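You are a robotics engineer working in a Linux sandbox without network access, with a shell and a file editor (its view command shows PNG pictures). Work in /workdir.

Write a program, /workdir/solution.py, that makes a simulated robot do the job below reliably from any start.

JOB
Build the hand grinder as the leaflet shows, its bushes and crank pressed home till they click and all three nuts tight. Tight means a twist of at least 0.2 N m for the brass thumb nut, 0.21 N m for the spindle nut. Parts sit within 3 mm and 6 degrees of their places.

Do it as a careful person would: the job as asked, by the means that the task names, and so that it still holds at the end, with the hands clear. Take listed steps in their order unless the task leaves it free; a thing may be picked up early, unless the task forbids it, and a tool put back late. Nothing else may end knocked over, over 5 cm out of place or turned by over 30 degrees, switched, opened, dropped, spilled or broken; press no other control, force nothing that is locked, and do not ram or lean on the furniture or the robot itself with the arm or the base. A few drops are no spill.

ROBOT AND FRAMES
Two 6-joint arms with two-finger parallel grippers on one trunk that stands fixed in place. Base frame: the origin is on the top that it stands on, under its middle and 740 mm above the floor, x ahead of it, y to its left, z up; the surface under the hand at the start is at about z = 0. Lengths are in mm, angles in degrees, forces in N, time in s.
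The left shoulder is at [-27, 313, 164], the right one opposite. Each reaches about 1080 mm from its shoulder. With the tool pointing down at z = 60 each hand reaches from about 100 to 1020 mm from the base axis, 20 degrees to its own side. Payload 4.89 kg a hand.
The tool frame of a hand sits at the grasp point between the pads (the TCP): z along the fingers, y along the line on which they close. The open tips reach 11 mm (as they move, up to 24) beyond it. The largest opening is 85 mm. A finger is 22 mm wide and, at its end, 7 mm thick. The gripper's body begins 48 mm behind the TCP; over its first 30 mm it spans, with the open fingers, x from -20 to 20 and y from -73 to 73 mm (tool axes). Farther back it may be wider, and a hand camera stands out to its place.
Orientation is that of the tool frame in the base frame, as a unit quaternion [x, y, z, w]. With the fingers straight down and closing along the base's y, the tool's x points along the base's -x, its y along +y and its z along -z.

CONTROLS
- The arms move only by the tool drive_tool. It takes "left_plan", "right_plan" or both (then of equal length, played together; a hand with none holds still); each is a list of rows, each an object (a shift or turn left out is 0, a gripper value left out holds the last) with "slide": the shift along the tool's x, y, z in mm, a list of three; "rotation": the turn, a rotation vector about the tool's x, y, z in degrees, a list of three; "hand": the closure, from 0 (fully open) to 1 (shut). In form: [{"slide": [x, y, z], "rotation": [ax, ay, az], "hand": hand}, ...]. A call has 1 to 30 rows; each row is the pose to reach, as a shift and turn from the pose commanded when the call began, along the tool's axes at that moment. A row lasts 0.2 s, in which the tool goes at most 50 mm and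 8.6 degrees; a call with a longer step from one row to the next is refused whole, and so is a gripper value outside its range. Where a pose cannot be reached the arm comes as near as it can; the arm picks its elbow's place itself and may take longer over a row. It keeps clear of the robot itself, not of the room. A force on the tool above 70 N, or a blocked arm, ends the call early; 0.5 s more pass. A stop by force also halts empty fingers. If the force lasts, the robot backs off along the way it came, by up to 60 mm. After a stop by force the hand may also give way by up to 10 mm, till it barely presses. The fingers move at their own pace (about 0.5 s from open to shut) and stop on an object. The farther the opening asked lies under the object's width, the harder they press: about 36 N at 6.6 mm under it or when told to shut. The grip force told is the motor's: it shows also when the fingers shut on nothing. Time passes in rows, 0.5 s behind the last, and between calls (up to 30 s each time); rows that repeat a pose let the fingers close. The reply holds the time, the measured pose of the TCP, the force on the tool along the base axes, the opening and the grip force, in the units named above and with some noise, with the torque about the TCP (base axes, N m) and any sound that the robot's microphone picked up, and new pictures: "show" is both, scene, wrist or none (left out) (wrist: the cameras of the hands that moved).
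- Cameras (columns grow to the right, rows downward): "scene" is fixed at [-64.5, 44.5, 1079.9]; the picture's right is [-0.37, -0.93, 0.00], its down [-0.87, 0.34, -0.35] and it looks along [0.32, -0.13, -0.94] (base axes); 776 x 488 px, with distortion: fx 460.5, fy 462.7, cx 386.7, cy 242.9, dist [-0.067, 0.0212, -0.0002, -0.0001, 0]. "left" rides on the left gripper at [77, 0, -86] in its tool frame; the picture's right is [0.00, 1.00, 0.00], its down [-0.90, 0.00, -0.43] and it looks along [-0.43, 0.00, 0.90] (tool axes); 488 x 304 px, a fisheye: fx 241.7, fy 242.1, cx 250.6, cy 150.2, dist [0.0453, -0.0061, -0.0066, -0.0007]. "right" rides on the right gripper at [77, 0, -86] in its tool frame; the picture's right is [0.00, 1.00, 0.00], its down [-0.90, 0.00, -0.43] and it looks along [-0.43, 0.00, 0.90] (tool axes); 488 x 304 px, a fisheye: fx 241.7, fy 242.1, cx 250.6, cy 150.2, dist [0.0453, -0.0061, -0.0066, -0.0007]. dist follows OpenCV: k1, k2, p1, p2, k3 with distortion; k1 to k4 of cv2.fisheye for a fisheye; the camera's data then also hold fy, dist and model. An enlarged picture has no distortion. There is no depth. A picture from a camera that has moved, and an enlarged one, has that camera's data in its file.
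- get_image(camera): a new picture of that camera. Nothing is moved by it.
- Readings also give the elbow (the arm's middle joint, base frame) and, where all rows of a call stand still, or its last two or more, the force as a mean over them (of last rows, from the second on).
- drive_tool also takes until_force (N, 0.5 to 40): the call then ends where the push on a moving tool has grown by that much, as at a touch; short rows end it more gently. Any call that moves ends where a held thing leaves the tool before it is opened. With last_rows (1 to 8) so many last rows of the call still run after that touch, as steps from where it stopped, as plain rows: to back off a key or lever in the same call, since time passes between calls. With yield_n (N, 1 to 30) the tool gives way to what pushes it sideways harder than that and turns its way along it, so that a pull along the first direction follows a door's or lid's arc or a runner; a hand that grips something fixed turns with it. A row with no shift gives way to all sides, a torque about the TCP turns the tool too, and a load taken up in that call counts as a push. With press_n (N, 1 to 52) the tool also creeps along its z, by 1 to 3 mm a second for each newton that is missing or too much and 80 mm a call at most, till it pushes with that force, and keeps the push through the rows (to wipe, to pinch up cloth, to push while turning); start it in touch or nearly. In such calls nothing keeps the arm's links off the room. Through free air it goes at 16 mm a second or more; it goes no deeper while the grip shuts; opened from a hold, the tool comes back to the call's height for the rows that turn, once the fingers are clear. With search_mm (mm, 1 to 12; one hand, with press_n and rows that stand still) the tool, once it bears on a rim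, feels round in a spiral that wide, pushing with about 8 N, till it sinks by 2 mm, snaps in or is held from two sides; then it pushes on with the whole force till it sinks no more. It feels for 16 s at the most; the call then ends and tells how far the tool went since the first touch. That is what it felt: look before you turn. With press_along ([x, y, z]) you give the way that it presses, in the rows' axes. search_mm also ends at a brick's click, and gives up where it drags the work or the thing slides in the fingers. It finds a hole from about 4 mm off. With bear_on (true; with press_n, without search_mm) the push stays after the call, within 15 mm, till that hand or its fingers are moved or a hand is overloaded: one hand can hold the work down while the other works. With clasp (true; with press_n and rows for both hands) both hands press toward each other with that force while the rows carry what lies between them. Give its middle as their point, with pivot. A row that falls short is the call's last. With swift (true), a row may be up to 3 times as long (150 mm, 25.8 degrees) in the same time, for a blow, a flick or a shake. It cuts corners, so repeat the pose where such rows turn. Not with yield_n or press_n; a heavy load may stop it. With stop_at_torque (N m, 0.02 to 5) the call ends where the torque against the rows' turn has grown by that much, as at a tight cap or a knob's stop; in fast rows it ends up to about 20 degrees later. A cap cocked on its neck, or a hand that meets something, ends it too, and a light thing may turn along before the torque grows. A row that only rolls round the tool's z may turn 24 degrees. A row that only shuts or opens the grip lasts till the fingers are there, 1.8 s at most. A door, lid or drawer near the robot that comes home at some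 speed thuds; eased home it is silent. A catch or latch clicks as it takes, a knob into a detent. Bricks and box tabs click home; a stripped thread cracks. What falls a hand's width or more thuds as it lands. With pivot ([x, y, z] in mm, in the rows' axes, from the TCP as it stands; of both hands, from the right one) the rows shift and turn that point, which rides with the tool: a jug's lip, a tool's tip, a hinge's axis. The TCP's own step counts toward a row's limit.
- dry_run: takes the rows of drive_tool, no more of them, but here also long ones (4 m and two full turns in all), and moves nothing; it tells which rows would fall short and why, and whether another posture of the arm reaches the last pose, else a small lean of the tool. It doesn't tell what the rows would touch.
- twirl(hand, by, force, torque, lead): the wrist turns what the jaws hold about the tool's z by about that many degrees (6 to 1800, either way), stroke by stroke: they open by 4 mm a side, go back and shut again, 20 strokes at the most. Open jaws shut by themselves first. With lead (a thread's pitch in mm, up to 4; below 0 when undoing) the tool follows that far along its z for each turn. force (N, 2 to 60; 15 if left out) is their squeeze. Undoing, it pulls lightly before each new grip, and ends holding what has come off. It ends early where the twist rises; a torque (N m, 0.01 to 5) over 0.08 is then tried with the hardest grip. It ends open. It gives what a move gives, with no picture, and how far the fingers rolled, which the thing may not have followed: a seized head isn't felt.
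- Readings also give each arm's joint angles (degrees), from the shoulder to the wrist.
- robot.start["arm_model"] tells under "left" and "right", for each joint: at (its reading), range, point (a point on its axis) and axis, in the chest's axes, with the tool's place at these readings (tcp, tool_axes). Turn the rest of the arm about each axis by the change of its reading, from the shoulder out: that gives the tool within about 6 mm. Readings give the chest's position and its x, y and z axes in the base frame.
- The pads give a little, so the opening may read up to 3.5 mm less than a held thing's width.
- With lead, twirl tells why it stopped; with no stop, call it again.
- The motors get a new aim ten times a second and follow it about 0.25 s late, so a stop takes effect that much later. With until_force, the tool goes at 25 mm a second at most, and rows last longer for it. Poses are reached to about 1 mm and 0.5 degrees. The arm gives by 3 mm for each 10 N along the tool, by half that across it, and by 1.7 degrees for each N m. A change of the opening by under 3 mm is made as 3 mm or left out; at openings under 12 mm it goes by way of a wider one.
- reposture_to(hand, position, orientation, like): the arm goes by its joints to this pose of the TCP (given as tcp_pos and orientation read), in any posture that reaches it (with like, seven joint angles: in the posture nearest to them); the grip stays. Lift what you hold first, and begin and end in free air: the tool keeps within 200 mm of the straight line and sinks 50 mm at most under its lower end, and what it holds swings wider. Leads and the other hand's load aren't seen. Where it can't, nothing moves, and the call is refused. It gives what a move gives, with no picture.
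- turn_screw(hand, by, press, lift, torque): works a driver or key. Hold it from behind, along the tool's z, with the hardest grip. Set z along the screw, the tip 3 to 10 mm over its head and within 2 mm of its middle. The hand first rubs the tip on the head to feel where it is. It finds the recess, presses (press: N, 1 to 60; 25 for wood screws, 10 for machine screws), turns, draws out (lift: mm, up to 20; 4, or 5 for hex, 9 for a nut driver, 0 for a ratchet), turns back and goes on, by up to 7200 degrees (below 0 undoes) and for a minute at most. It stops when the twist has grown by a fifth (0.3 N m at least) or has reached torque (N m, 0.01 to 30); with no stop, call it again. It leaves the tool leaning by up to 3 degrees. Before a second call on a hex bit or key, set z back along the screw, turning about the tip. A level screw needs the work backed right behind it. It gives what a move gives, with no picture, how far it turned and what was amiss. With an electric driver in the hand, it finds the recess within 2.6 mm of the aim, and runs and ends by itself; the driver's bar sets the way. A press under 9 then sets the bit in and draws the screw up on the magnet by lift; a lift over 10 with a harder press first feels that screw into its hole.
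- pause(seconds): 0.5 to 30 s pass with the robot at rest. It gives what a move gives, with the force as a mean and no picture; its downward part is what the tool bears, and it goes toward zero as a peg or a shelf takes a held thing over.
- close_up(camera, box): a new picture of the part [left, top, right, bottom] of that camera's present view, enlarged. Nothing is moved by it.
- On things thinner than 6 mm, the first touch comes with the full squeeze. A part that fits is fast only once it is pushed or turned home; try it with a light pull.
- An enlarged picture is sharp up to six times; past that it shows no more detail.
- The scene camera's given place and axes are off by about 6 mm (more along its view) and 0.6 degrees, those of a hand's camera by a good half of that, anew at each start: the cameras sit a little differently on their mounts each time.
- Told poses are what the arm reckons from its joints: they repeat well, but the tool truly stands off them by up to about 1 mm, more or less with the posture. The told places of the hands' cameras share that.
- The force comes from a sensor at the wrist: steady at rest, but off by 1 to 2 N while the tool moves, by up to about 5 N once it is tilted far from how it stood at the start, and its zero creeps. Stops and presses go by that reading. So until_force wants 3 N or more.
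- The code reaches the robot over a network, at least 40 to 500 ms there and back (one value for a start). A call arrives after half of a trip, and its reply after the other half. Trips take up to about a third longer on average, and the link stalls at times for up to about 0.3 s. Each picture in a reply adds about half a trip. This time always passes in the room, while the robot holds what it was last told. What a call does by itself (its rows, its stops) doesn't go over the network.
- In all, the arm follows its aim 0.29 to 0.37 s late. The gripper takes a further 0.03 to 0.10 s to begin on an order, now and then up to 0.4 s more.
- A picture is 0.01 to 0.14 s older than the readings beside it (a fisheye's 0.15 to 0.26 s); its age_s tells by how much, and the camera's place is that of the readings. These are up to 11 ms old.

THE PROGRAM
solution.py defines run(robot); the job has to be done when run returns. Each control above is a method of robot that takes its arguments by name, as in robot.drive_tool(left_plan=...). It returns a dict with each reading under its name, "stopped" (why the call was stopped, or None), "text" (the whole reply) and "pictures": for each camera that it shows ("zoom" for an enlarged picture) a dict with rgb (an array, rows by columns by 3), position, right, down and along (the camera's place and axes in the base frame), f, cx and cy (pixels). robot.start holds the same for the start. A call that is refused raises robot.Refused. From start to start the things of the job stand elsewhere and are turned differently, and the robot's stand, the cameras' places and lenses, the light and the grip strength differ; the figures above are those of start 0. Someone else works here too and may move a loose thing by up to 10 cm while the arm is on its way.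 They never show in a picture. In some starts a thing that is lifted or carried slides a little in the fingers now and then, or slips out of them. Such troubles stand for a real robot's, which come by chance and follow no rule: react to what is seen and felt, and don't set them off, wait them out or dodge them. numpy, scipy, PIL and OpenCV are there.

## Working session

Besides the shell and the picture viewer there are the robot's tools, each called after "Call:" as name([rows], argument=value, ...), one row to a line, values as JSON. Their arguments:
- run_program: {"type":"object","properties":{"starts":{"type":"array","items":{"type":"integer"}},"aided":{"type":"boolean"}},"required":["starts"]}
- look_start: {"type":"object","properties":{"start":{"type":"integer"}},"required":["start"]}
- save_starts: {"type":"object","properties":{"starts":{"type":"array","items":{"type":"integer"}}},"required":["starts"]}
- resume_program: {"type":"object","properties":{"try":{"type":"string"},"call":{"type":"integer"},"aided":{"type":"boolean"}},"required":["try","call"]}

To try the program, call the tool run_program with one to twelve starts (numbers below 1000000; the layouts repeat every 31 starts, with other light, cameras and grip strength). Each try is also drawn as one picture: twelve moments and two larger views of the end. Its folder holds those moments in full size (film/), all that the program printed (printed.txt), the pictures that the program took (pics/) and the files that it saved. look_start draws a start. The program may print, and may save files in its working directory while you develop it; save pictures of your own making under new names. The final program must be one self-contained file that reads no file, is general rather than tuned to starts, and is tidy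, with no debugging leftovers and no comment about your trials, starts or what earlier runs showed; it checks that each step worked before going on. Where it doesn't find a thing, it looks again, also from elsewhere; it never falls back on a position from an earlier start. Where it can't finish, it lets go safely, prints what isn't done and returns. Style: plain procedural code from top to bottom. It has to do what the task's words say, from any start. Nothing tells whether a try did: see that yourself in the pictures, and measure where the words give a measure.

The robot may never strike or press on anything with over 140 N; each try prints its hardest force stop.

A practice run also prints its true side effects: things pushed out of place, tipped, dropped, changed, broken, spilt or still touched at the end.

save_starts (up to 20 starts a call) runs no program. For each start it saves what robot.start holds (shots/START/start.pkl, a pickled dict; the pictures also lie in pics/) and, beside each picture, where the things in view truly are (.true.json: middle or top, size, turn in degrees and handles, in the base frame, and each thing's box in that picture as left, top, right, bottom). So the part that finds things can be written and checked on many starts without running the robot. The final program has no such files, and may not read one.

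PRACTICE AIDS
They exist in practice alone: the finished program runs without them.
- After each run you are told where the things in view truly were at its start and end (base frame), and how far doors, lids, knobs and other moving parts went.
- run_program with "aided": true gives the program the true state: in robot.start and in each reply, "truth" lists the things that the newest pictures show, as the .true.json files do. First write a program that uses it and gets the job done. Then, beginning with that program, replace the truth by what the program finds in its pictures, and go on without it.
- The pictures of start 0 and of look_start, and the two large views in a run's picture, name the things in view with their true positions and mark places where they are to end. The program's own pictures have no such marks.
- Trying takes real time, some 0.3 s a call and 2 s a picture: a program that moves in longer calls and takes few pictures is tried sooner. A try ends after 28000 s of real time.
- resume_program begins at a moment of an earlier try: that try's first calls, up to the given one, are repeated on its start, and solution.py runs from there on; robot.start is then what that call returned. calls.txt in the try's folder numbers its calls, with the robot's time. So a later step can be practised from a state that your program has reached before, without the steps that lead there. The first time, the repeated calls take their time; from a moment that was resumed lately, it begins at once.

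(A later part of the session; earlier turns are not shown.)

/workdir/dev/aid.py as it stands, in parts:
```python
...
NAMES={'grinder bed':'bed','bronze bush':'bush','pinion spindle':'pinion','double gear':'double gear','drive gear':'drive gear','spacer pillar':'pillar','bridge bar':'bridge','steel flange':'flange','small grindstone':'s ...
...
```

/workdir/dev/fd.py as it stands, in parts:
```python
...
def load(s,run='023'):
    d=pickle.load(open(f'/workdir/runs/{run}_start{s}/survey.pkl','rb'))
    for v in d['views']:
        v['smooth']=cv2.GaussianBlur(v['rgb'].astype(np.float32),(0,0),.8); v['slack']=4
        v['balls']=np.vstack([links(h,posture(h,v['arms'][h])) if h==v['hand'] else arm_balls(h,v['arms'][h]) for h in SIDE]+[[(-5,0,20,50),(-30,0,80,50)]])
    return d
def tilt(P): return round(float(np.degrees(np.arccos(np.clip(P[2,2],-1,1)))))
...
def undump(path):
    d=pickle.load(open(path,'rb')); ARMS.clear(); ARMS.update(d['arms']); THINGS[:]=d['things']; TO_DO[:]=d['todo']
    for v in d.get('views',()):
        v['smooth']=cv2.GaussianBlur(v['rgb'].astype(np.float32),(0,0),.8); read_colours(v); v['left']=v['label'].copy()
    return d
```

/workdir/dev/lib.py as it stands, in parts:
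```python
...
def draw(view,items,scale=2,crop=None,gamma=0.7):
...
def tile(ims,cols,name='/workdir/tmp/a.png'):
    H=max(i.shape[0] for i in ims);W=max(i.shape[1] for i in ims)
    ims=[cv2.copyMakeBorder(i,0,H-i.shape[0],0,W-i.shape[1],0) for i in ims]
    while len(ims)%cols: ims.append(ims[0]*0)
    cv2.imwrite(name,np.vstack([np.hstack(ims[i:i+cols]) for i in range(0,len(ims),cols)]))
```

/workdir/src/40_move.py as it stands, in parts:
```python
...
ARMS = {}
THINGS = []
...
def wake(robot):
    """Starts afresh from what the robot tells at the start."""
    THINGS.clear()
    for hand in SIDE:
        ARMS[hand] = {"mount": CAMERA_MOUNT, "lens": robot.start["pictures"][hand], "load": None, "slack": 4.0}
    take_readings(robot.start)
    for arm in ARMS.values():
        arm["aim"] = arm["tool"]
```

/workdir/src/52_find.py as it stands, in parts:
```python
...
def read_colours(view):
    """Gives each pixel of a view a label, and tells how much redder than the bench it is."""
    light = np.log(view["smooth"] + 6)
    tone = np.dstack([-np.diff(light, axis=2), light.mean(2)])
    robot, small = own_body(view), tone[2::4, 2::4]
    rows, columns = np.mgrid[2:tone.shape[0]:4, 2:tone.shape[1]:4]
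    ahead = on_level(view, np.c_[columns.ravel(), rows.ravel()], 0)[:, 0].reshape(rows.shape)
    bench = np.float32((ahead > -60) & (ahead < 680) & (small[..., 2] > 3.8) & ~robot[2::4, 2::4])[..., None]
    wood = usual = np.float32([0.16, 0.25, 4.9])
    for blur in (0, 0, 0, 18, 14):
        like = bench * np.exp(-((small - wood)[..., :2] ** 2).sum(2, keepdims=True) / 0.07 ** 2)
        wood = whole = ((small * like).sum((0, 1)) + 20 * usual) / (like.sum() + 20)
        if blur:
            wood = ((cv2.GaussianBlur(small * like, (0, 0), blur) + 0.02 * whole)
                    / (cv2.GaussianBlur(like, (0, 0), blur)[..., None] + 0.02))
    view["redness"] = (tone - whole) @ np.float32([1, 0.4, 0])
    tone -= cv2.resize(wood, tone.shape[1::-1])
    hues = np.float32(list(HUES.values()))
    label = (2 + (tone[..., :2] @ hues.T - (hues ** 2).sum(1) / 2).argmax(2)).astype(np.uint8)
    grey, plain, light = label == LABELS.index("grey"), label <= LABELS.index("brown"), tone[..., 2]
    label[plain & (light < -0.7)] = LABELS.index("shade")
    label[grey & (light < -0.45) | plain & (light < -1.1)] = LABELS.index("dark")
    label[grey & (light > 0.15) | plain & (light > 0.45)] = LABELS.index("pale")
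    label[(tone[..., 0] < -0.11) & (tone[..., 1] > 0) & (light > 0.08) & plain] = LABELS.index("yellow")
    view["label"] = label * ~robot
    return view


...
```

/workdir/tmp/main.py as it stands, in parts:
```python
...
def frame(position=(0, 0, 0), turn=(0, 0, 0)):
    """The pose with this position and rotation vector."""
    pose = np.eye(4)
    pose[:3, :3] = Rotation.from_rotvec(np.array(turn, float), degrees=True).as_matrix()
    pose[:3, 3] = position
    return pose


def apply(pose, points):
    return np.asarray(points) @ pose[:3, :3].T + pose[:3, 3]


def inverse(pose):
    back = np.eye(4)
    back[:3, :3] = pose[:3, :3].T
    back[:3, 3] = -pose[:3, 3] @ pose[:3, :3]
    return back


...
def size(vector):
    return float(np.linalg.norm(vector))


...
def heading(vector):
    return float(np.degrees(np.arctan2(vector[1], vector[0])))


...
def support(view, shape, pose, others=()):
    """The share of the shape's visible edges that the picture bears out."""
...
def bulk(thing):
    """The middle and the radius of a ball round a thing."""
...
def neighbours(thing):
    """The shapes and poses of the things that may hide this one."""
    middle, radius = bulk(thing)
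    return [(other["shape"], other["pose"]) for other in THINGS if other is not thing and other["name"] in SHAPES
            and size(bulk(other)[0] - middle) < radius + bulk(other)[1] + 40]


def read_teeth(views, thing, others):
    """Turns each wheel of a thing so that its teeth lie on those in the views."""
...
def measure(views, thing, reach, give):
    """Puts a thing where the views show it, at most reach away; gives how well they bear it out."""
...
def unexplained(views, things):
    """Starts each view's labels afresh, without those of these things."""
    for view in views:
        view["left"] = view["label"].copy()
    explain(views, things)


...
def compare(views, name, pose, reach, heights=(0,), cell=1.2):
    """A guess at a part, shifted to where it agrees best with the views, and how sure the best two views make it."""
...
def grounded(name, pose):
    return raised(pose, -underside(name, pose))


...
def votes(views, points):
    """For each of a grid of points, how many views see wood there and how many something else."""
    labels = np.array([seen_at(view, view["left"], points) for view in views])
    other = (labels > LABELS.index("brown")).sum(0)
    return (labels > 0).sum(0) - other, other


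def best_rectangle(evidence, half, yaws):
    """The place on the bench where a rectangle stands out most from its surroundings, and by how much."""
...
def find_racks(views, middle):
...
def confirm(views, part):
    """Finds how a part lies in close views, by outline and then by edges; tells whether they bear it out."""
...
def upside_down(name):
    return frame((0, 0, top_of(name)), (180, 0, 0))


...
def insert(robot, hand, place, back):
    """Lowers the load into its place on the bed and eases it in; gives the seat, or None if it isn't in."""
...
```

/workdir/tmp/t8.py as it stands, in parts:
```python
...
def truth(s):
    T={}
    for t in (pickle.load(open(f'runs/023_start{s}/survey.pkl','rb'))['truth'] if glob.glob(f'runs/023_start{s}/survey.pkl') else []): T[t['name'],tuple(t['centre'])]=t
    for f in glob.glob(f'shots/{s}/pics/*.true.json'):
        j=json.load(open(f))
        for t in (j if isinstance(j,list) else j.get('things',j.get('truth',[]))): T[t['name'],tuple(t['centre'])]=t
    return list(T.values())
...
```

```bash
cd /workdir; python - <<'EOF'
import re
p='src/52_find.py'; s=open(p).read()
old=s[s.index("    bench = np.float32((ahead > -60)"):s.index("    for blur in (0, 0, 0, 18, 14):")]
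new='''    bench = (ahead > -60) & (ahead < 680) & (small[..., 2] > 3.8) & ~robot[2::4, 2::4]
    woods = ARMS[view["hand"]]["woods"]
    woods += [np.median(small[bench], axis=0)] if bench.sum() > 500 else []
    wood = usual = np.float32(np.median(woods or [(0.16, 0.25, 4.9)], axis=0))
'''
s=s.replace(old,new).replace("like = bench * np.exp(","like = bench[..., None] * np.exp(")
open(p,'w').write(s)
p='src/40_move.py'; s=open(p).read()
s=s.replace('''        ARMS[hand] = {"mount": CAMERA_MOUNT, "lens": robot.start["pictures"][hand], "load": None, "slack": 4.0}''','''        ARMS[hand] = {"mount": CAMERA_MOUNT, "lens": robot.start["pictures"][hand], "load": None, "slack": 4.0,
                      "woods": []}''')
open(p,'w').write(s)
p='dev/fd.py'; s=open(p).read()
s=s.replace("    for v in d.get('views',()):","    for a in ARMS.values(): a.setdefault('woods',[])\n    for v in d.get('views',()):")
open(p,'w').write(s)
EOF
cat > tmp/t11.py <<'EOF'
import sys; sys.path.insert(0,'dev')
from fd import *
ims=[]
for n in (380,542,656):
    d=undump(f'runs/041_start13/i{n}.pkl'); part=[t for t in THINGS if t['name']==d['thing']['name'] and size(t['pose']-d['thing']['pose'])<1e-6][0]
    V=d['views']
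    t0=time.time(); print(confirm(V,part),part['pose'][:3,3],tilt(part['pose']),part['sure'],time.time()-t0,len(V),measure(V,part,0,(1,1,1,1,1,1)))
EOF
python tmp/t11.py; grep -n "mount(pinion" -A48 runs/041_start13/log.txt | cut -c1-260
```

```text
False [336.567 395.371   1.39 ] 23 0.8654819915791447 0.9665741920471191 2 0.34499729995170647
True [337.059 394.098   2.588] 32 0.897872406084175 0.9243123531341553 2 0.6188623236195085
False [338.404 393.4     2.409] 29 0.8782218419844909 0.9686117172241211 2 0.40822016889095736
95:[277 531s] mount(pinion [46 0 20.20]) 
96-[277 531s]  inspect(pinion(123.2,218.1,19.0 t98.0 y130)s0.83) 
97-[283 538s]    measure(2views pinion(123.6,218.9,20.3 t99.8 y89)s0.83 2 [6]) -> 0.58 (122.6,219.2,18.5 t97.8 y83)  
98-[283 538s]    measure(2views pinion(147.0,191.7,0.0 t0.0 y0)s0.83 2 [6]) -> 0.23 (146.8,189.8,-0.0 t0.0 y0)  
99-[283 538s]    measure(2views pinion(123.2,218.6,15.6 t94.2 y167)s0.83 2 [6]) -> 0.59 (122.6,219.3,18.3 t97.7 y156)  
100-[283 538s]    measure(2views pinion(149.4,190.5,0.0 t0.0 y0)s0.83 2 [6]) -> 0.27 (149.0,189.4,-0.1 t0.0 y0)  
101-[283 538s]   confirm(2views pinion(123.2,218.1,19.0 t98.0 y130)s0.83) -> True pinion(122.6,219.3,18.3 t97.7 y156)s0.79 true[158.0, 177.0, 12.0] tilt98 yaw56.0 z[-17.0, 40.0]  
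102-[283 538s]  inspect -> pinion(122.6,219.3,18.3 t97.7 y156)s0.79   
103-[283 538s]  plan_move(pinion(122.6,219.3,18.3 t97.7 y156)s0.79 [24] 29 []) -> plan[right c163 w8 b32 pitch76 tool(175.0,156.5,28.9 t158.3 y-50)]   
104-[292 564s]   measure(1views pinion(122.6,219.3,18.3 t97.7 y156)s0.79 3 [6]) -> 0.69 (122.4,218.9,18.4 t97.7 y156)  
105-[295 570s]  take(pinion(122.6,219.3,18.3 t97.7 y156)s0.79 plan[right c163 w8 b32 pitch76 tool(175.0,156.5,28.9 t158.3 y-50)]) -> True gap 8.2  
106-[296 571s]  insert(right [46 0 20.20] 32) 
107-[301 581s]   refit_load(right) -> True moved [-1.1 -0.1 -0.3] turned [ 0.1 -0.2 -0.1] gap 8.2 (235.7,-213.3,48.4 t0.2 y-144) true[235.0, -214.0, 105.0] tilt4 yaw-113.0 z[48.0, 162.0]  
108-[302 581s]   measure(1views bed(230.8,-167.3,0.0 t0.0 y-84)s0.90 0 [6]) -> 0.82 (230.9,-167.4,0.1 t0.0 y-85)  
109-[304 585s]    drive_tool right {'until_force': 8} p=[252.3, -199.9, 118.1] F=[-0.8, -0.4, -1.6] T=[-0.31, 0.4, 0.2] gap=8.2 ["stopped in row 4 (right hand): the force on the tool changed by as much as was asked; the commanded pose now lies on the row's lin
110-[304 585s]   sink(right (252.2,-199.5,101.6 t103.9 y-142) 8) -> 16.52   
111-[309 589s]   refit_load(right) -> True moved [ 8.3 -0.7 18.9] turned [-0.  11.8  0.4] gap 8.2 (219.8,-227.4,53.0 t11.9 y-145) true[234.0, -215.0, 106.0] tilt4 yaw-113.0 z[50.0, 163.0]  
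112-[310 589s]   measure(1views bed(230.9,-167.4,0.0 t0.0 y-85)s0.90 0 [6]) -> 0.81 (231.0,-167.6,0.0 t0.0 y-85)  
113-[312 593s]    drive_tool right {'until_force': 8} p=[254.6, -198.0, 122.0] F=[-1.2, -0.5, -1.9] T=[-0.28, 0.36, 0.21] gap=8.2 ["stopped in row 3 (right hand): the force on the tool changed by as much as was asked; the commanded pose now lies on the row's l
114-[312 593s]   sink(right (254.9,-197.3,104.9 t115.6 y-140) 8) -> 17.06   
115-[313 604s]   drive_tool right {'press_n': 8, 'search_mm': 4} p=[252.9, -197.5, 104.6] F=[-1.3, 0.3, -1.4] T=[-0.32, 0.31, 0.29] gap=8.2 ['the right tool went since the first touch: [-1.6, 0.6, -17.4]', 'stopped in row 3 (right hand): it sank and bears agai
116-[315 606s]    drive_tool right {'until_force': 4} p=[252.9, -197.5, 104.6] F=[-1.1, 0.2, -1.5] T=[-0.31, 0.32, 0.27] gap=8.2 ["stopped in row 2 (right hand): the force on the tool changed by as much as was asked; the commanded pose now lies on the row's li
117-[315 606s]   sink(right (252.9,-197.3,104.9 t115.6 y-140) 4) -> -0.34   
118-[315 606s]  insert -> (46.0,0.0,20.2 t0.0 y-60)  cpu4 
119-[318 609s]    measure(1views bed(231.0,-167.6,0.0 t0.0 y-85)s0.90 0 [6]) -> 0.80 (230.0,-166.9,0.1 t0.0 y-84)  
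120-[318 609s]    measure(1views pinion(234.8,-212.6,18.2 t0.0 y-144)s0.79 0 [6]) -> 0.23 (234.9,-213.0,17.7 t0.3 y-144)  
121-[318 609s]    measure(1views pinion(234.8,-212.6,32.3 t0.0 y-144)s0.79 0 [6]) -> 0.27 (235.5,-213.2,32.1 t0.6 y-144)  
122-[318 609s]    measure(1views pinion(234.8,-212.6,31.3 t0.0 y-144)s0.79 0 [6]) -> 0.26 (235.0,-212.6,32.0 t0.3 y-144)  
123-[319 609s]   height_over(right pinion(233.6,-212.7,19.7 t0.6 y-145)s0.79 (46.0,0.0,20.2 t0.0 y-60)) -> inf true[322.0, -170.0, 12.0] tilt99 yaw-61.0 z[-15.0, 39.0]  
124-[322 614s]    measure(1views bed(230.0,-166.9,0.0 t0.0 y-84)s0.90 0 [6]) -> 0.72 (230.7,-167.2,0.0 t0.0 y-84)  
125-[322 614s]    measure(1views pinion(235.4,-212.9,22.0 t0.0 y-144)s0.79 0 [6]) -> 0.32 (235.8,-214.1,21.0 t1.0 y-144)  
126-[322 614s]    measure(1views pinion(235.4,-212.9,24.2 t0.0 y-144)s0.79 0 [6]) -> 0.30 (235.7,-214.0,22.2 t0.8 y-144)  
127-[322 614s]    measure(1views pinion(235.4,-212.9,35.9 t0.0 y-144)s0.79 0 [6]) -> 0.25 (235.4,-212.5,36.7 t0.4 y-144)  
128-[323 614s]   height_over(right pinion(233.6,-212.7,19.7 t0.6 y-145)s0.79 (46.0,0.0,20.2 t0.0 y-60)) -> inf true[322.0, -170.0, 12.0] tilt99 yaw-61.0 z[-15.0, 39.0]  
129-[327 624s]    measure(1views bed(230.7,-167.2,0.0 t0.0 y-84)s0.90 0 [6]) -> 0.74 (231.0,-167.0,-0.0 t0.0 y-84)  
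130-[327 624s]    measure(1views pinion(235.6,-212.8,17.2 t0.0 y-144)s0.79 0 [6]) -> 0.27 (236.2,-212.0,16.2 t0.7 y-144)  
131-[327 624s]    measure(1views pinion(235.6,-212.8,30.6 t0.0 y-144)s0.79 0 [6]) -> 0.20 (236.1,-212.2,31.4 t0.6 y-144)  
132-[327 624s]    measure(1views pinion(235.6,-212.8,33.6 t0.0 y-144)s0.79 0 [6]) -> 0.18 (235.7,-213.7,35.4 t0.5 y-144)  
133-[328 624s]   height_over(right pinion(233.6,-212.7,19.7 t0.6 y-145)s0.79 (46.0,0.0,20.2 t0.0 y-60)) -> inf true[322.0, -170.0, 12.0] tilt99 yaw-61.0 z[-15.0, 39.0]  
134-[328 624s]  sits(right pinion(233.6,-212.7,19.7 t0.6 y-145)s0.79 (46.0,0.0,20.2 t0.0 y-60) 2.80) -> False   
135-[328 624s]  inspect(pinion(233.6,-212.7,19.7 t0.6 y-145)s0.79) 
136-[334 633s]    measure(2views pinion(216.9,-217.1,33.2 t96.2 y134)s0.79 2 [6]) -> 0.24 (216.1,-217.0,31.5 t95.4 y130)  
137-[334 633s]    measure(2views pinion(235.2,-233.0,0.0 t0.0 y0)s0.79 2 [6]) -> 0.17 (237.1,-233.3,-0.0 t0.0 y0)  
138-[334 633s]    measure(2views pinion(239.6,-212.7,22.0 t0.6 y-145)s0.79 2 [6]) -> 0.17 (239.2,-212.2,22.1 t0.6 y-145)  
139-[334 633s]    measure(2views pinion(241.2,-245.0,0.0 t0.0 y0)s0.79 2 [6]) -> 0.21 (239.8,-243.9,-0.0 t0.0 y-0)  
140-[334 633s]    measure(2views pinion(243.6,-239.0,22.0 t0.0 y0)s0.79 2 [6]) -> 0.16 (244.9,-238.8,22.0 t0.0 y0)  
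141-[334 633s]   confirm(2views pinion(233.6,-212.7,19.7 t0.6 y-145)s0.79) -> False pinion(216.1,-217.0,31.5 t95.4 y130)s0.13 true[322.0, -170.0, 12.0] tilt99 yaw-61.0 z[-15.0, 39.0]  
142-[334 633s]   take_stock(2views [233, -213, 75] 73.93) -> []   
143-[334 633s]   restock([233, -213, 75] 130) 
```

```bash
cd /workdir; ls runs/041_start13/ | tr '\n' ' '; cat > tmp/t13.py <<'EOF'
import sys; sys.path.insert(0,'dev')
from fd import *
d=undump('runs/041_start13/r301.pkl'); v=d['views'][0]; arm=ARMS[d['hand']]; part=arm['load'][0]; others=neighbours(part); axes=arm['tool'][:3,:3]
ims=[]
for turn in (-8,-6,-4,-2,0,2,4,6,8):
    pose=arm['tool']@frame((0,0,15),(0,turn,0))@frame((0,0,-15))@d['old']
    part['pose']=pose
    for _ in range(2):
        read_teeth([v],part,others); part['pose']=fit([v],part['shape'],part['pose'],np.array((2,.6,2,.3,.1,1)),axes,others)
    print(turn,round(support(v,part['shape'],part['pose'],others),2),np.round((inverse(arm['tool'])@part['pose'])[:3,3]-(inverse(arm['tool'])@pose)[:3,3],1),np.round(apply(part['pose'],(0,0,55.5)),1),tilt(part['pose']))
    if turn in(-4,0,4): ims.append(draw(v,[(part['shape'],part['pose'],others)],1))
tile(ims,3)
EOF
python tmp/t13.py
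```

```text
c168.pkl c205.pkl c238.pkl c277.pkl c374.pkl calls.txt end.pkl film film.png i176.pkl i211.pkl i249.pkl i283.pkl i334.pkl i349.pkl i380.pkl i386.pkl i399.pkl i496.pkl i514.pkl i533.pkl i542.pkl i656.pkl i668.pkl log.txt m199.pkl m211.pkl m232.pkl m271.pkl m283.pkl m318.pkl m322.pkl m327.pkl m334.pkl m349.pkl m373.pkl m380.pkl m386.pkl m399.pkl m496.pkl m514.pkl m533.pkl m542.pkl m656.pkl m668.pkl pics printed.txt r192.pkl r225.pkl r264.pkl r301.pkl r309.pkl r366.pkl s168.pkl s334.pkl s343.pkl s380.pkl s386.pkl s392.pkl s399.pkl s490.pkl s496.pkl s508.pkl s514.pkl s527.pkl s533.pkl s542.pkl s552.pkl s650.pkl s656.pkl s662.pkl s668.pkl s91.pkl solution.py -8 0.44 [ 1.8  0.5 -2.1] [ 238.9 -210.6  106.4] 8
-6 0.52 [-3.4  0.4  3.8] [ 234.9 -214.   100. ] 6
-4 0.54 [-2.6  0.8  2.3] [ 235.2 -213.6  101.3] 4
-2 0.56 [-1.7  0.4  0.6] [ 235.7 -213.2  102.9] 2
0 0.57 [-1.2  0.1  0.5] [ 235.2 -213.7  103.6] 0
2 0.6 [-1.6  0.2  3. ] [ 232.9 -215.6  102.9] 2
4 0.61 [-0.3  0.2  0.9] [ 233.6 -215.   105. ] 4
6 0.56 [ 1.   0.3 -1.3] [ 234.3 -214.3  107.1] 6
8 0.57 [ 2.6 -0.1 -3.9] [ 235.6 -213.4  109.6] 8
```

View /workdir/tmp/a.png

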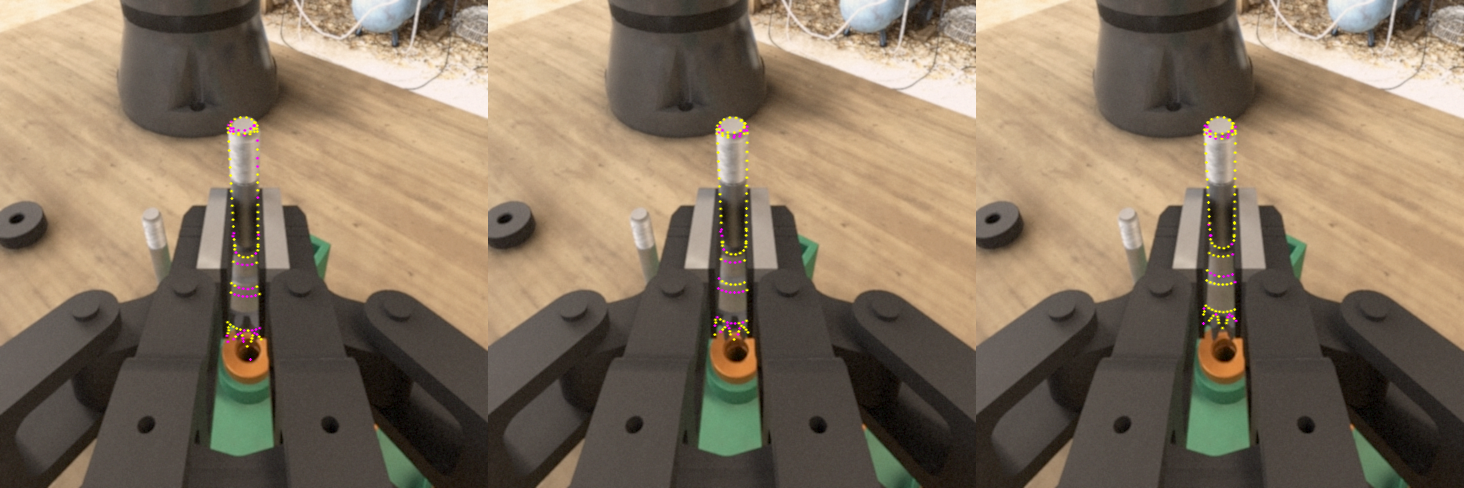

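```bash
cd /workdir; grep -n "take_stock\|leant\|shift_bed\|survey ->" runs/041_start13/log.txt | head -8 | cut -c1-900; sed -n '/^\[168 /,/^\[177 /p' runs/041_start13/log.txt | tail -8 | cut -c1-420; python - <<'EOF'
import sys; sys.path.insert(0,'dev'); sys.path.insert(0,'tmp')
import t8
print([(t['name'],t['centre'],t['tilt']) for t in t8.truth(13) if any(w in t['name'] for w in ('gear','pinion','rack','bed'))])
EOF
sed -n 168,176p runs/041_start13/calls.txt | cut -c1-200
```

```text
11:[91 159s]  take_stock(13views [202, -188, 0] 1300) -> [bridge(394.9,13.7,0.0 t0.0 y120)s0.79 stone(337.3,-394.3,0.0 t0.0 y-10)s0.90 crank(436.4,-393.3,22.0 t0.0 y-95)s0.77 drive gear(199.8,98.2,0.0 t0.0 y-2)s0.65 thumb nut(439.4,-162.5,0.0 t0.0 y-10)s0.98 thumb nut(351.7,-281.6,0.0 t0.0 y0)s0.97 thumb nut(639.8,410.4,12.9 t90.0 y160)s0.57 bush(435.4,255.1,0.0 t0.0 y2)s0.93 bush(294.6,-59.6,-0.0 t0.0 y15)s0.80 bush(233.9,274.1,0.0 t0.0 y-10)s0.91 bush(353.5,275.3,0.0 t0.0 y0)s0.42 double gear(678.9,472.3,2.5 t32.0 y180)s0.67 double gear(666.2,-524.5,2.5 t32.0 y165)s0.47 double gear(335.6,392.2,2.5 t32.0 y80)s0.76 pinion(124.9,218.6,19.0 t98.0 y130)s0.80 tool rest(473.4,-507.3,0.0 t0.0 y-22)s0.52 flange(628.3,-415.7,-0.0 t0.0 y-15)s0.89 flange(302.3,-498.7,0.0 t0.0 y-2)s0.91 pillar(453.9,-280.7,20.0 t0.0 y15)s0.69 spindle nut(257.2,-385.3,0.0 t0.0 y-10)s0.83 pillar(461.4,-225.4,22.0 t0.
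12:[91 159s] survey -> None bed(201.4,-188.3,0.0 t0.0 y-100)s0.90 unknown(0.0,0.0,0.0 t0.0 y0) wall(748.0,0.0,0.0 t0.0 y0) rack(356.0,256.0,0.0 t0.0 y86) rack(428.0,-332.0,0.0 t0.0 y93) clutter(65.6,-991.2,0.0 t0.0 y27) clutter(164.0,-1344.0,0.0 t0.0 y90) clutter(164.0,-1196.0,0.0 t0.0 y90) clutter(240.0,-1112.0,0.0 t0.0 y90) clutter(248.0,696.0,0.0 t0.0 y90) clutter(276.0,-880.0,0.0 t0.0 y90) clutter(368.0,-1372.0,0.0 t0.0 y90) clutter(376.0,756.0,0.0 t0.0 y90) clutter(388.0,832.0,0.0 t0.0 y90) clutter(508.0,872.0,0.0 t0.0 y90) clutter(560.0,-264.0,0.0 t0.0 y90) clutter(680.0,432.0,0.0 t0.0 y90) clutter(728.0,824.0,0.0 t0.0 y45) cpu32 
14:[103 205s] shift_bed() -> True bed(228.4,-162.4,-1.5 t0.7 y-81)s0.90  
19:[168 303s]  take_stock(17views [232, -168, 0] 1300) -> [bridge(394.3,12.7,0.0 t0.0 y-60)s0.89 stone(336.8,-393.9,0.0 t0.0 y-10)s0.84 crank(436.2,-386.2,22.9 t141.0 y-95)s0.67 drive gear(200.4,98.0,0.0 t0.0 y0)s0.72 thumb nut(439.4,-162.8,-0.0 t0.0 y3)s0.98 thumb nut(351.3,-281.9,-0.0 t0.0 y5)s0.96 thumb nut(636.6,418.0,12.9 t90.0 y-147)s0.65 bush(434.8,254.5,-0.0 t0.0 y-5)s0.96 bush(233.2,275.0,0.0 t0.0 y0)s0.94 bush(294.5,-59.3,0.0 t0.0 y10)s0.87 bush(352.4,273.6,7.1 t76.0 y-122)s0.54 bush(357.7,306.1,7.1 t76.0 y-127)s0.56 double gear(672.7,435.6,31.9 t90.0 y-137)s0.66 double gear(663.8,-526.8,2.5 t32.0 y153)s0.60 double gear(337.5,392.0,2.5 t32.0 y85)s0.84 tool rest(472.6,-507.3,-0.0 t0.0 y165)s0.62 pinion(123.2,218.1,19.0 t98.0 y130)s0.83 tool rest(744.1,-411.9,6.8 t80.0 y105)s0.65 flange(301.3,-497.0,-0.0 t0.0 y-5)s0.90 flange(627.4,-415.2,-0.0 t0.0 y-7)s0.49 spindle nut(256.8,-38
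20:[168 303s] survey -> None bed(232.0,-168.1,-0.0 t0.0 y-85)s0.90 unknown(0.0,0.0,0.0 t0.0 y0) wall(748.0,0.0,0.0 t0.0 y0) rack(356.0,256.0,0.0 t0.0 y87) rack(496.0,-64.0,0.0 t0.0 y90) clutter(264.0,860.0,0.0 t0.0 y90) clutter(272.0,-892.0,0.0 t0.0 y90) clutter(414.0,-990.0,0.0 t0.0 y82) clutter(396.0,860.0,0.0 t0.0 y90) clutter(396.0,996.0,0.0 t0.0 y90) clutter(572.0,-912.0,0.0 t0.0 y90) clutter(616.0,-1076.0,0.0 t0.0 y90) clutter(708.0,928.0,0.0 t0.0 y90) clutter(751.8,-957.0,0.0 t0.0 y54) cpu29 
23:[173 335s]    drive_tool right {} p=[407.8, -57.7, 72.2] F=[-0.9, 0.1, -3.4] T=[0.0, 0.38, 0.14] gap=35.9 ['the right wrist leant on something, up to 78 N', 'stopped in row 13 (right hand): the arm was blocked (hand on something outside); the commanded pose is now the measured one'] 
142:[334 633s]   take_stock(2views [233, -213, 75] 73.93) -> []   
145:[343 642s]    take_stock(3views [233, -213, 75] 150 []) -> [pinion(276.5,-199.8,19.0 t98.0 y-148)s0.88]   
[668 1202s]    measure(2views double gear(633.6,-511.5,43.2 t124.0 y-162)s0.44 2 [6]) -> 0.26 (634.8,-510.6,43.3 t123.4 y-162)  
[668 1202s]    measure(2views double gear(653.6,-501.8,2.5 t32.0 y-80)s0.44 2 [6]) -> 0.22 (652.3,-500.3,2.5 t32.3 y-79)  
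[668 1202s]    measure(2views double gear(669.5,-508.2,6.3 t44.0 y-173)s0.44 2 [6]) -> 0.24 (668.6,-509.7,6.1 t43.9 y-173)  
[668 1202s]    measure(2views double gear(655.8,-513.7,0.0 t0.0 y0)s0.44 2 [6]) -> 0.19 (657.7,-514.5,-0.0 t0.0 y-0)  
[668 1202s]   confirm(2views double gear(666.0,-516.8,2.5 t32.0 y-172)s0.44) -> False double gear(634.8,-510.6,43.3 t123.4 y-162)s0.48 true[340.0, 412.0, 31.0] tilt32 yaw138.0 z[-23.0, 85.0]  
[668 1202s]   take_stock(2views [648, -519, 31] 71.60) -> []   
[668 1202s]  inspect -> None   
[668 1202s] mount RAISED Trouble no double gear is found 
[('grinder bed', [193.0, -187.0, 49.0], 0), ('drive gear', [200.0, 99.0, 46.0], 0), ('double gear', [340.0, 412.0, 31.0], 32), ('pinion spindle', [158.0, 177.0, 12.0], 98)]
168 303.2 s close_up
169 324.9 s dry_run
170 330.4 s drive_tool
171 330.6 s close_up
172 331.1 s dry_run
173 335.4 s drive_tool
174 335.6 s dry_run
175 338.3 s drive_tool
176 338.5 s close_up
```

```bash
cd /workdir; cat > tmp/t14.py <<'EOF'
import sys; sys.path.insert(0,'dev'); sys.path.insert(0,'tmp')
from fd import *
import glob,re,t8
for f in sys.argv[1:]:
    if not f.endswith('pkl'): f=min(glob.glob(f'runs/{f}/s[0-9]*.pkl'),key=lambda f:int(re.findall(r's(\d+)\.pkl',f)[0]))
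    d=undump(f); V=d['views']; m=d['middle']
    unexplained(V,[])
    wood, other = votes(V, BENCH)
    behind = (np.abs(BENCH[..., 1] - m[1]) < 550) & (BENCH[..., 0] > 400)
    covered = np.where(other > 2 * wood, 1, -np.sign(wood)) * behind
    score, pose = best_rectangle(covered, (97, 210), np.arange(-30, 30.1, 1.5))
    print(f,m[:2].round(),'leaf',round(score,2),pose[:2,3],round(heading(pose[:2,0])),'racks',[(r['pose'][:2,3].tolist(),round(heading(r['pose'][:2,0]))) for r in find_racks(V,m[1])],[(t['name'][:8],t['centre'],t['yaw']) for t in d['truth'] if t['name'] not in NAMES and any(w in t['name'] for w in('rack','leaf','block','stand','card'))][:5])
cv2.imwrite('tmp/a.png',cv2.resize(np.uint8(covered*120+128),None,fx=2,fy=2))
EOF
python tmp/t14.py 041_start11 041_start5 041_start17 runs/041_start13/s168.pkl 041_start13; python - <<'EOF'
import sys; sys.path.insert(0,'dev'); sys.path.insert(0,'tmp')
import t8
from aid import NAMES
for s in range(20): print(s,[(t['name'],t['tilt']) for t in t8.truth(s) if t['tilt']>3 and t['name'] in NAMES],len({(t['name'],tuple(t['centre'])) for t in t8.truth(s) if t['name'] in NAMES}),end='; ')
EOF
```

```text
runs/041_start11/s98.pkl [198.  95.] leaf 1.23 [628.  56.] 3 racks [([400.0, 320.0], 88), ([444.0, -264.0], 94)] []
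runs/041_start5/s94.pkl [177. 187.] leaf 0.85 [640. 244.] 3 racks [([424.0, 424.0], 81), ([408.0, -124.0], 107)] []
runs/041_start17/s84.pkl [317. -38.] leaf 1.04 [632.  68.] -2 racks [([384.0, 212.0], 89), ([400.0, -352.0], 87)] []
runs/041_start13/s168.pkl [ 232. -168.] leaf 1.15 [632. -64.] -2 racks [([360.0, 256.0], 87), ([440.0, -336.0], 82)] []
runs/041_start13/s91.pkl [ 202. -188.] leaf 1.18 [632. -64.] 2 racks [([360.0, 256.0], 87), ([440.0, -328.0], 83)] []
0 [('double gear', 33)] 17; 1 [] 17; 2 [] 17; 3 [] 16; 4 [] 17; 5 [('pinion spindle', 98)] 17; 6 [('double gear', 33)] 16; 7 [] 18; 8 [] 16; 9 [] 17; 10 [] 16; 11 [] 16; 12 [] 16; 13 [('double gear', 32), ('pinion spindle', 98)] 16; 14 [] 15; 15 [] 16; 16 [] 16; 17 [] 16; 18 [] 16; 19 [] 16; 
```

View /workdir/tmp/a.png

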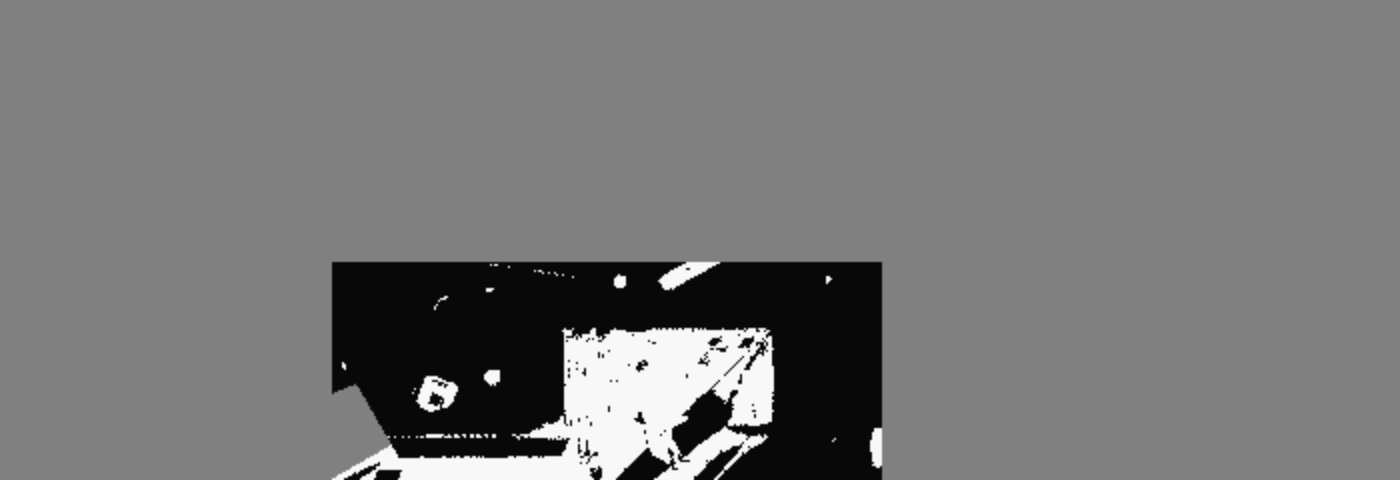

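```bash
cd /workdir; cat > tmp/t15.py <<'EOF'
"""confirm on all recorded close views; tilted ones, or all with 'all'."""
import sys; sys.path.insert(0,'dev')
from fd import *
import glob
mode=sys.argv[1]
for f in sorted(glob.glob('runs/0[34]*/i[0-9]*.pkl')):
    d=pickle.load(open(f,'rb')); p=d['thing']; c=bulk(p)[0]
    T=[t for t in d['truth'] if NAMES.get(t['name'])==p['name'] and size(c[:2]-t['centre'][:2])<40]
    t=min(T,key=lambda t:size(c-t['centre'])) if T else None
    kind='ghost' if t is None else 'tilted' if t['tilt']>3 else 'level'
    if kind!=mode or not d['truth']: continue
    d=undump(f); part=[x for x in THINGS if x['name']==p['name'] and size(x['pose']-p['pose'])<1e-6][0]; V=d['views']
    t0=time.time(); ok=confirm(V,part); dt=time.time()-t0
    ag=measure(V,dict(part),0,(.1,.1,.1,.01,.01,.01))
    print(f[5:],p['name'],ok,f"ag{ag:.2f} s{part['sure']:.2f} t{tilt(part['pose'])}",t and (t['tilt'],round(size(bulk(part)[0]-t['centre']),1)),f'{dt:.1f}s',flush=True)
EOF
python tmp/t15.py tilted
```

```text
033_start1/i171.pkl bush True ag0.70 s0.96 t75 (75, 1.3) 0.3s
034_start12/i245.pkl double gear True ag0.70 s0.91 t32 (32, 0.9) 0.9s
034_start4/i1041.pkl thumb nut True ag0.75 s0.61 t0 (180, 2.9) 0.2s
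034_start4/i1123.pkl thumb nut True ag0.84 s0.70 t1 (180, 2.6) 0.3s
034_start4/i1208.pkl thumb nut True ag0.80 s0.69 t1 (180, 3.3) 0.3s
034_start4/i1289.pkl thumb nut True ag0.76 s0.64 t0 (180, 3.0) 0.2s
034_start4/i1372.pkl thumb nut True ag0.81 s0.71 t1 (180, 3.1) 0.3s
034_start4/i1455.pkl thumb nut True ag0.83 s0.72 t1 (180, 3.1) 0.3s
034_start4/i289.pkl pillar True ag0.84 s0.90 t90 (90, 0.4) 0.1s
034_start4/i615.pkl thumb nut True ag0.86 s0.93 t0 (180, 1.1) 0.1s
034_start4/i702.pkl thumb nut True ag0.75 s0.61 t0 (180, 3.0) 0.2s
034_start4/i784.pkl thumb nut True ag0.83 s0.71 t1 (180, 3.1) 0.2s
034_start4/i869.pkl thumb nut True ag0.83 s0.73 t1 (180, 2.6) 0.3s
034_start4/i959.pkl thumb nut True ag0.82 s0.79 t0 (180, 3.0) 0.2s
038_start0/i262.pkl double gear True ag0.66 s0.81 t32 (33, 0.5) 1.2s
038_start5/i215.pkl pinion True ag0.66 s0.84 t98 (98, 1.8) 0.6s
038_start5/i255.pkl double gear True ag0.52 s0.90 t29 (32, 2.1) 0.9s
038_start5/i348.pkl drive gear True ag0.82 s0.78 t46 (46, 1.0) 0.6s
038_start7/i336.pkl drive gear True ag0.79 s0.78 t46 (46, 0.9) 0.6s
041_start11/i208.pkl bush True ag0.78 s0.83 t180 (180, 0.7) 0.1s
041_start11/i223.pkl bush True ag0.78 s0.84 t180 (180, 0.4) 0.1s
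041_start11/i238.pkl bush True ag0.77 s0.87 t180 (180, 0.6) 0.1s
041_start11/i253.pkl bush True ag0.78 s0.88 t180 (180, 0.5) 0.1s
041_start11/i268.pkl bush True ag0.78 s0.87 t180 (180, 0.5) 0.1s
041_start11/i283.pkl bush True ag0.78 s0.86 t180 (180, 0.6) 0.1s
041_start11/i298.pkl bush True ag0.78 s0.86 t180 (180, 0.5) 0.1s
041_start11/i313.pkl bush True ag0.78 s0.88 t180 (180, 0.5) 0.1s
041_start11/i328.pkl bush True ag0.78 s0.87 t180 (180, 0.6) 0.1s
041_start11/i343.pkl bush True ag0.78 s0.87 t180 (180, 0.4) 0.1s
041_start11/i358.pkl bush True ag0.79 s0.87 t180 (180, 0.5) 0.1s
041_start13/i283.pkl pinion True ag0.59 s0.79 t98 (98, 1.1) 0.6s
041_start13/i349.pkl pinion True ag0.62 s0.79 t98 (99, 1.2) 0.6s
041_start13/i380.pkl double gear False ag0.34 s0.87 t23 (32, 4.3) 1.0s
041_start13/i542.pkl double gear True ag0.57 s0.90 t32 (32, 0.4) 0.9s
041_start13/i656.pkl double gear False ag0.40 s0.88 t29 (32, 2.7) 1.0s
041_start5/i331.pkl pinion True ag0.69 s0.83 t99 (98, 2.3) 0.6s
```

```bash
cd /workdir; cat > tmp/t16.py <<'EOF'
import sys; sys.path.insert(0,'dev')
from fd import *
ims=[]
for f in ('034_start4/i615','034_start4/i702'):
    d=undump(f'runs/{f}.pkl'); p=d['thing']; part=[x for x in THINGS if x['name']==p['name'] and size(x['pose']-p['pose'])<1e-6][0]; V=d['views']
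    print([(t['centre'],t['tilt'],t['foot_top_z']) for t in d['truth'] if NAMES.get(t['name'])==p['name']])
    confirm(V,part); print(part['pose'][:3,3])
    ims+=[draw(v,[(part['shape'],part['pose'],neighbours(part))],2,330) for v in V[:2]]
    q=dict(part); q['pose']=grounded('thumb nut',part['pose']@upside_down('thumb nut')); print(measure(V,q,3,(4,4,.1,.01,.01,.01)),compare(V,'thumb nut',q['pose'],2)['sure'])
    ims+=[draw(v,[(q['shape'],q['pose'],[])],2,330) for v in V[:2]]
tile(ims,4)
EOF
python tmp/t16.py
```

```text
[([215.0, 44.0, 88.0], 0, [81.0, 95.0]), ([518.0, -477.0, 7.0], 180, [0.0, 14.0])]
[ 517.357 -477.828   -0.151]
0.5856489596956711 0.9564131537699978
[([215.0, 44.0, 88.0], 0, [81.0, 95.0]), ([177.0, -136.0, 88.0], 180, [81.0, 95.0])]
[ 176.79  -135.772   78.042]
0.0 0.3975929925545694
```

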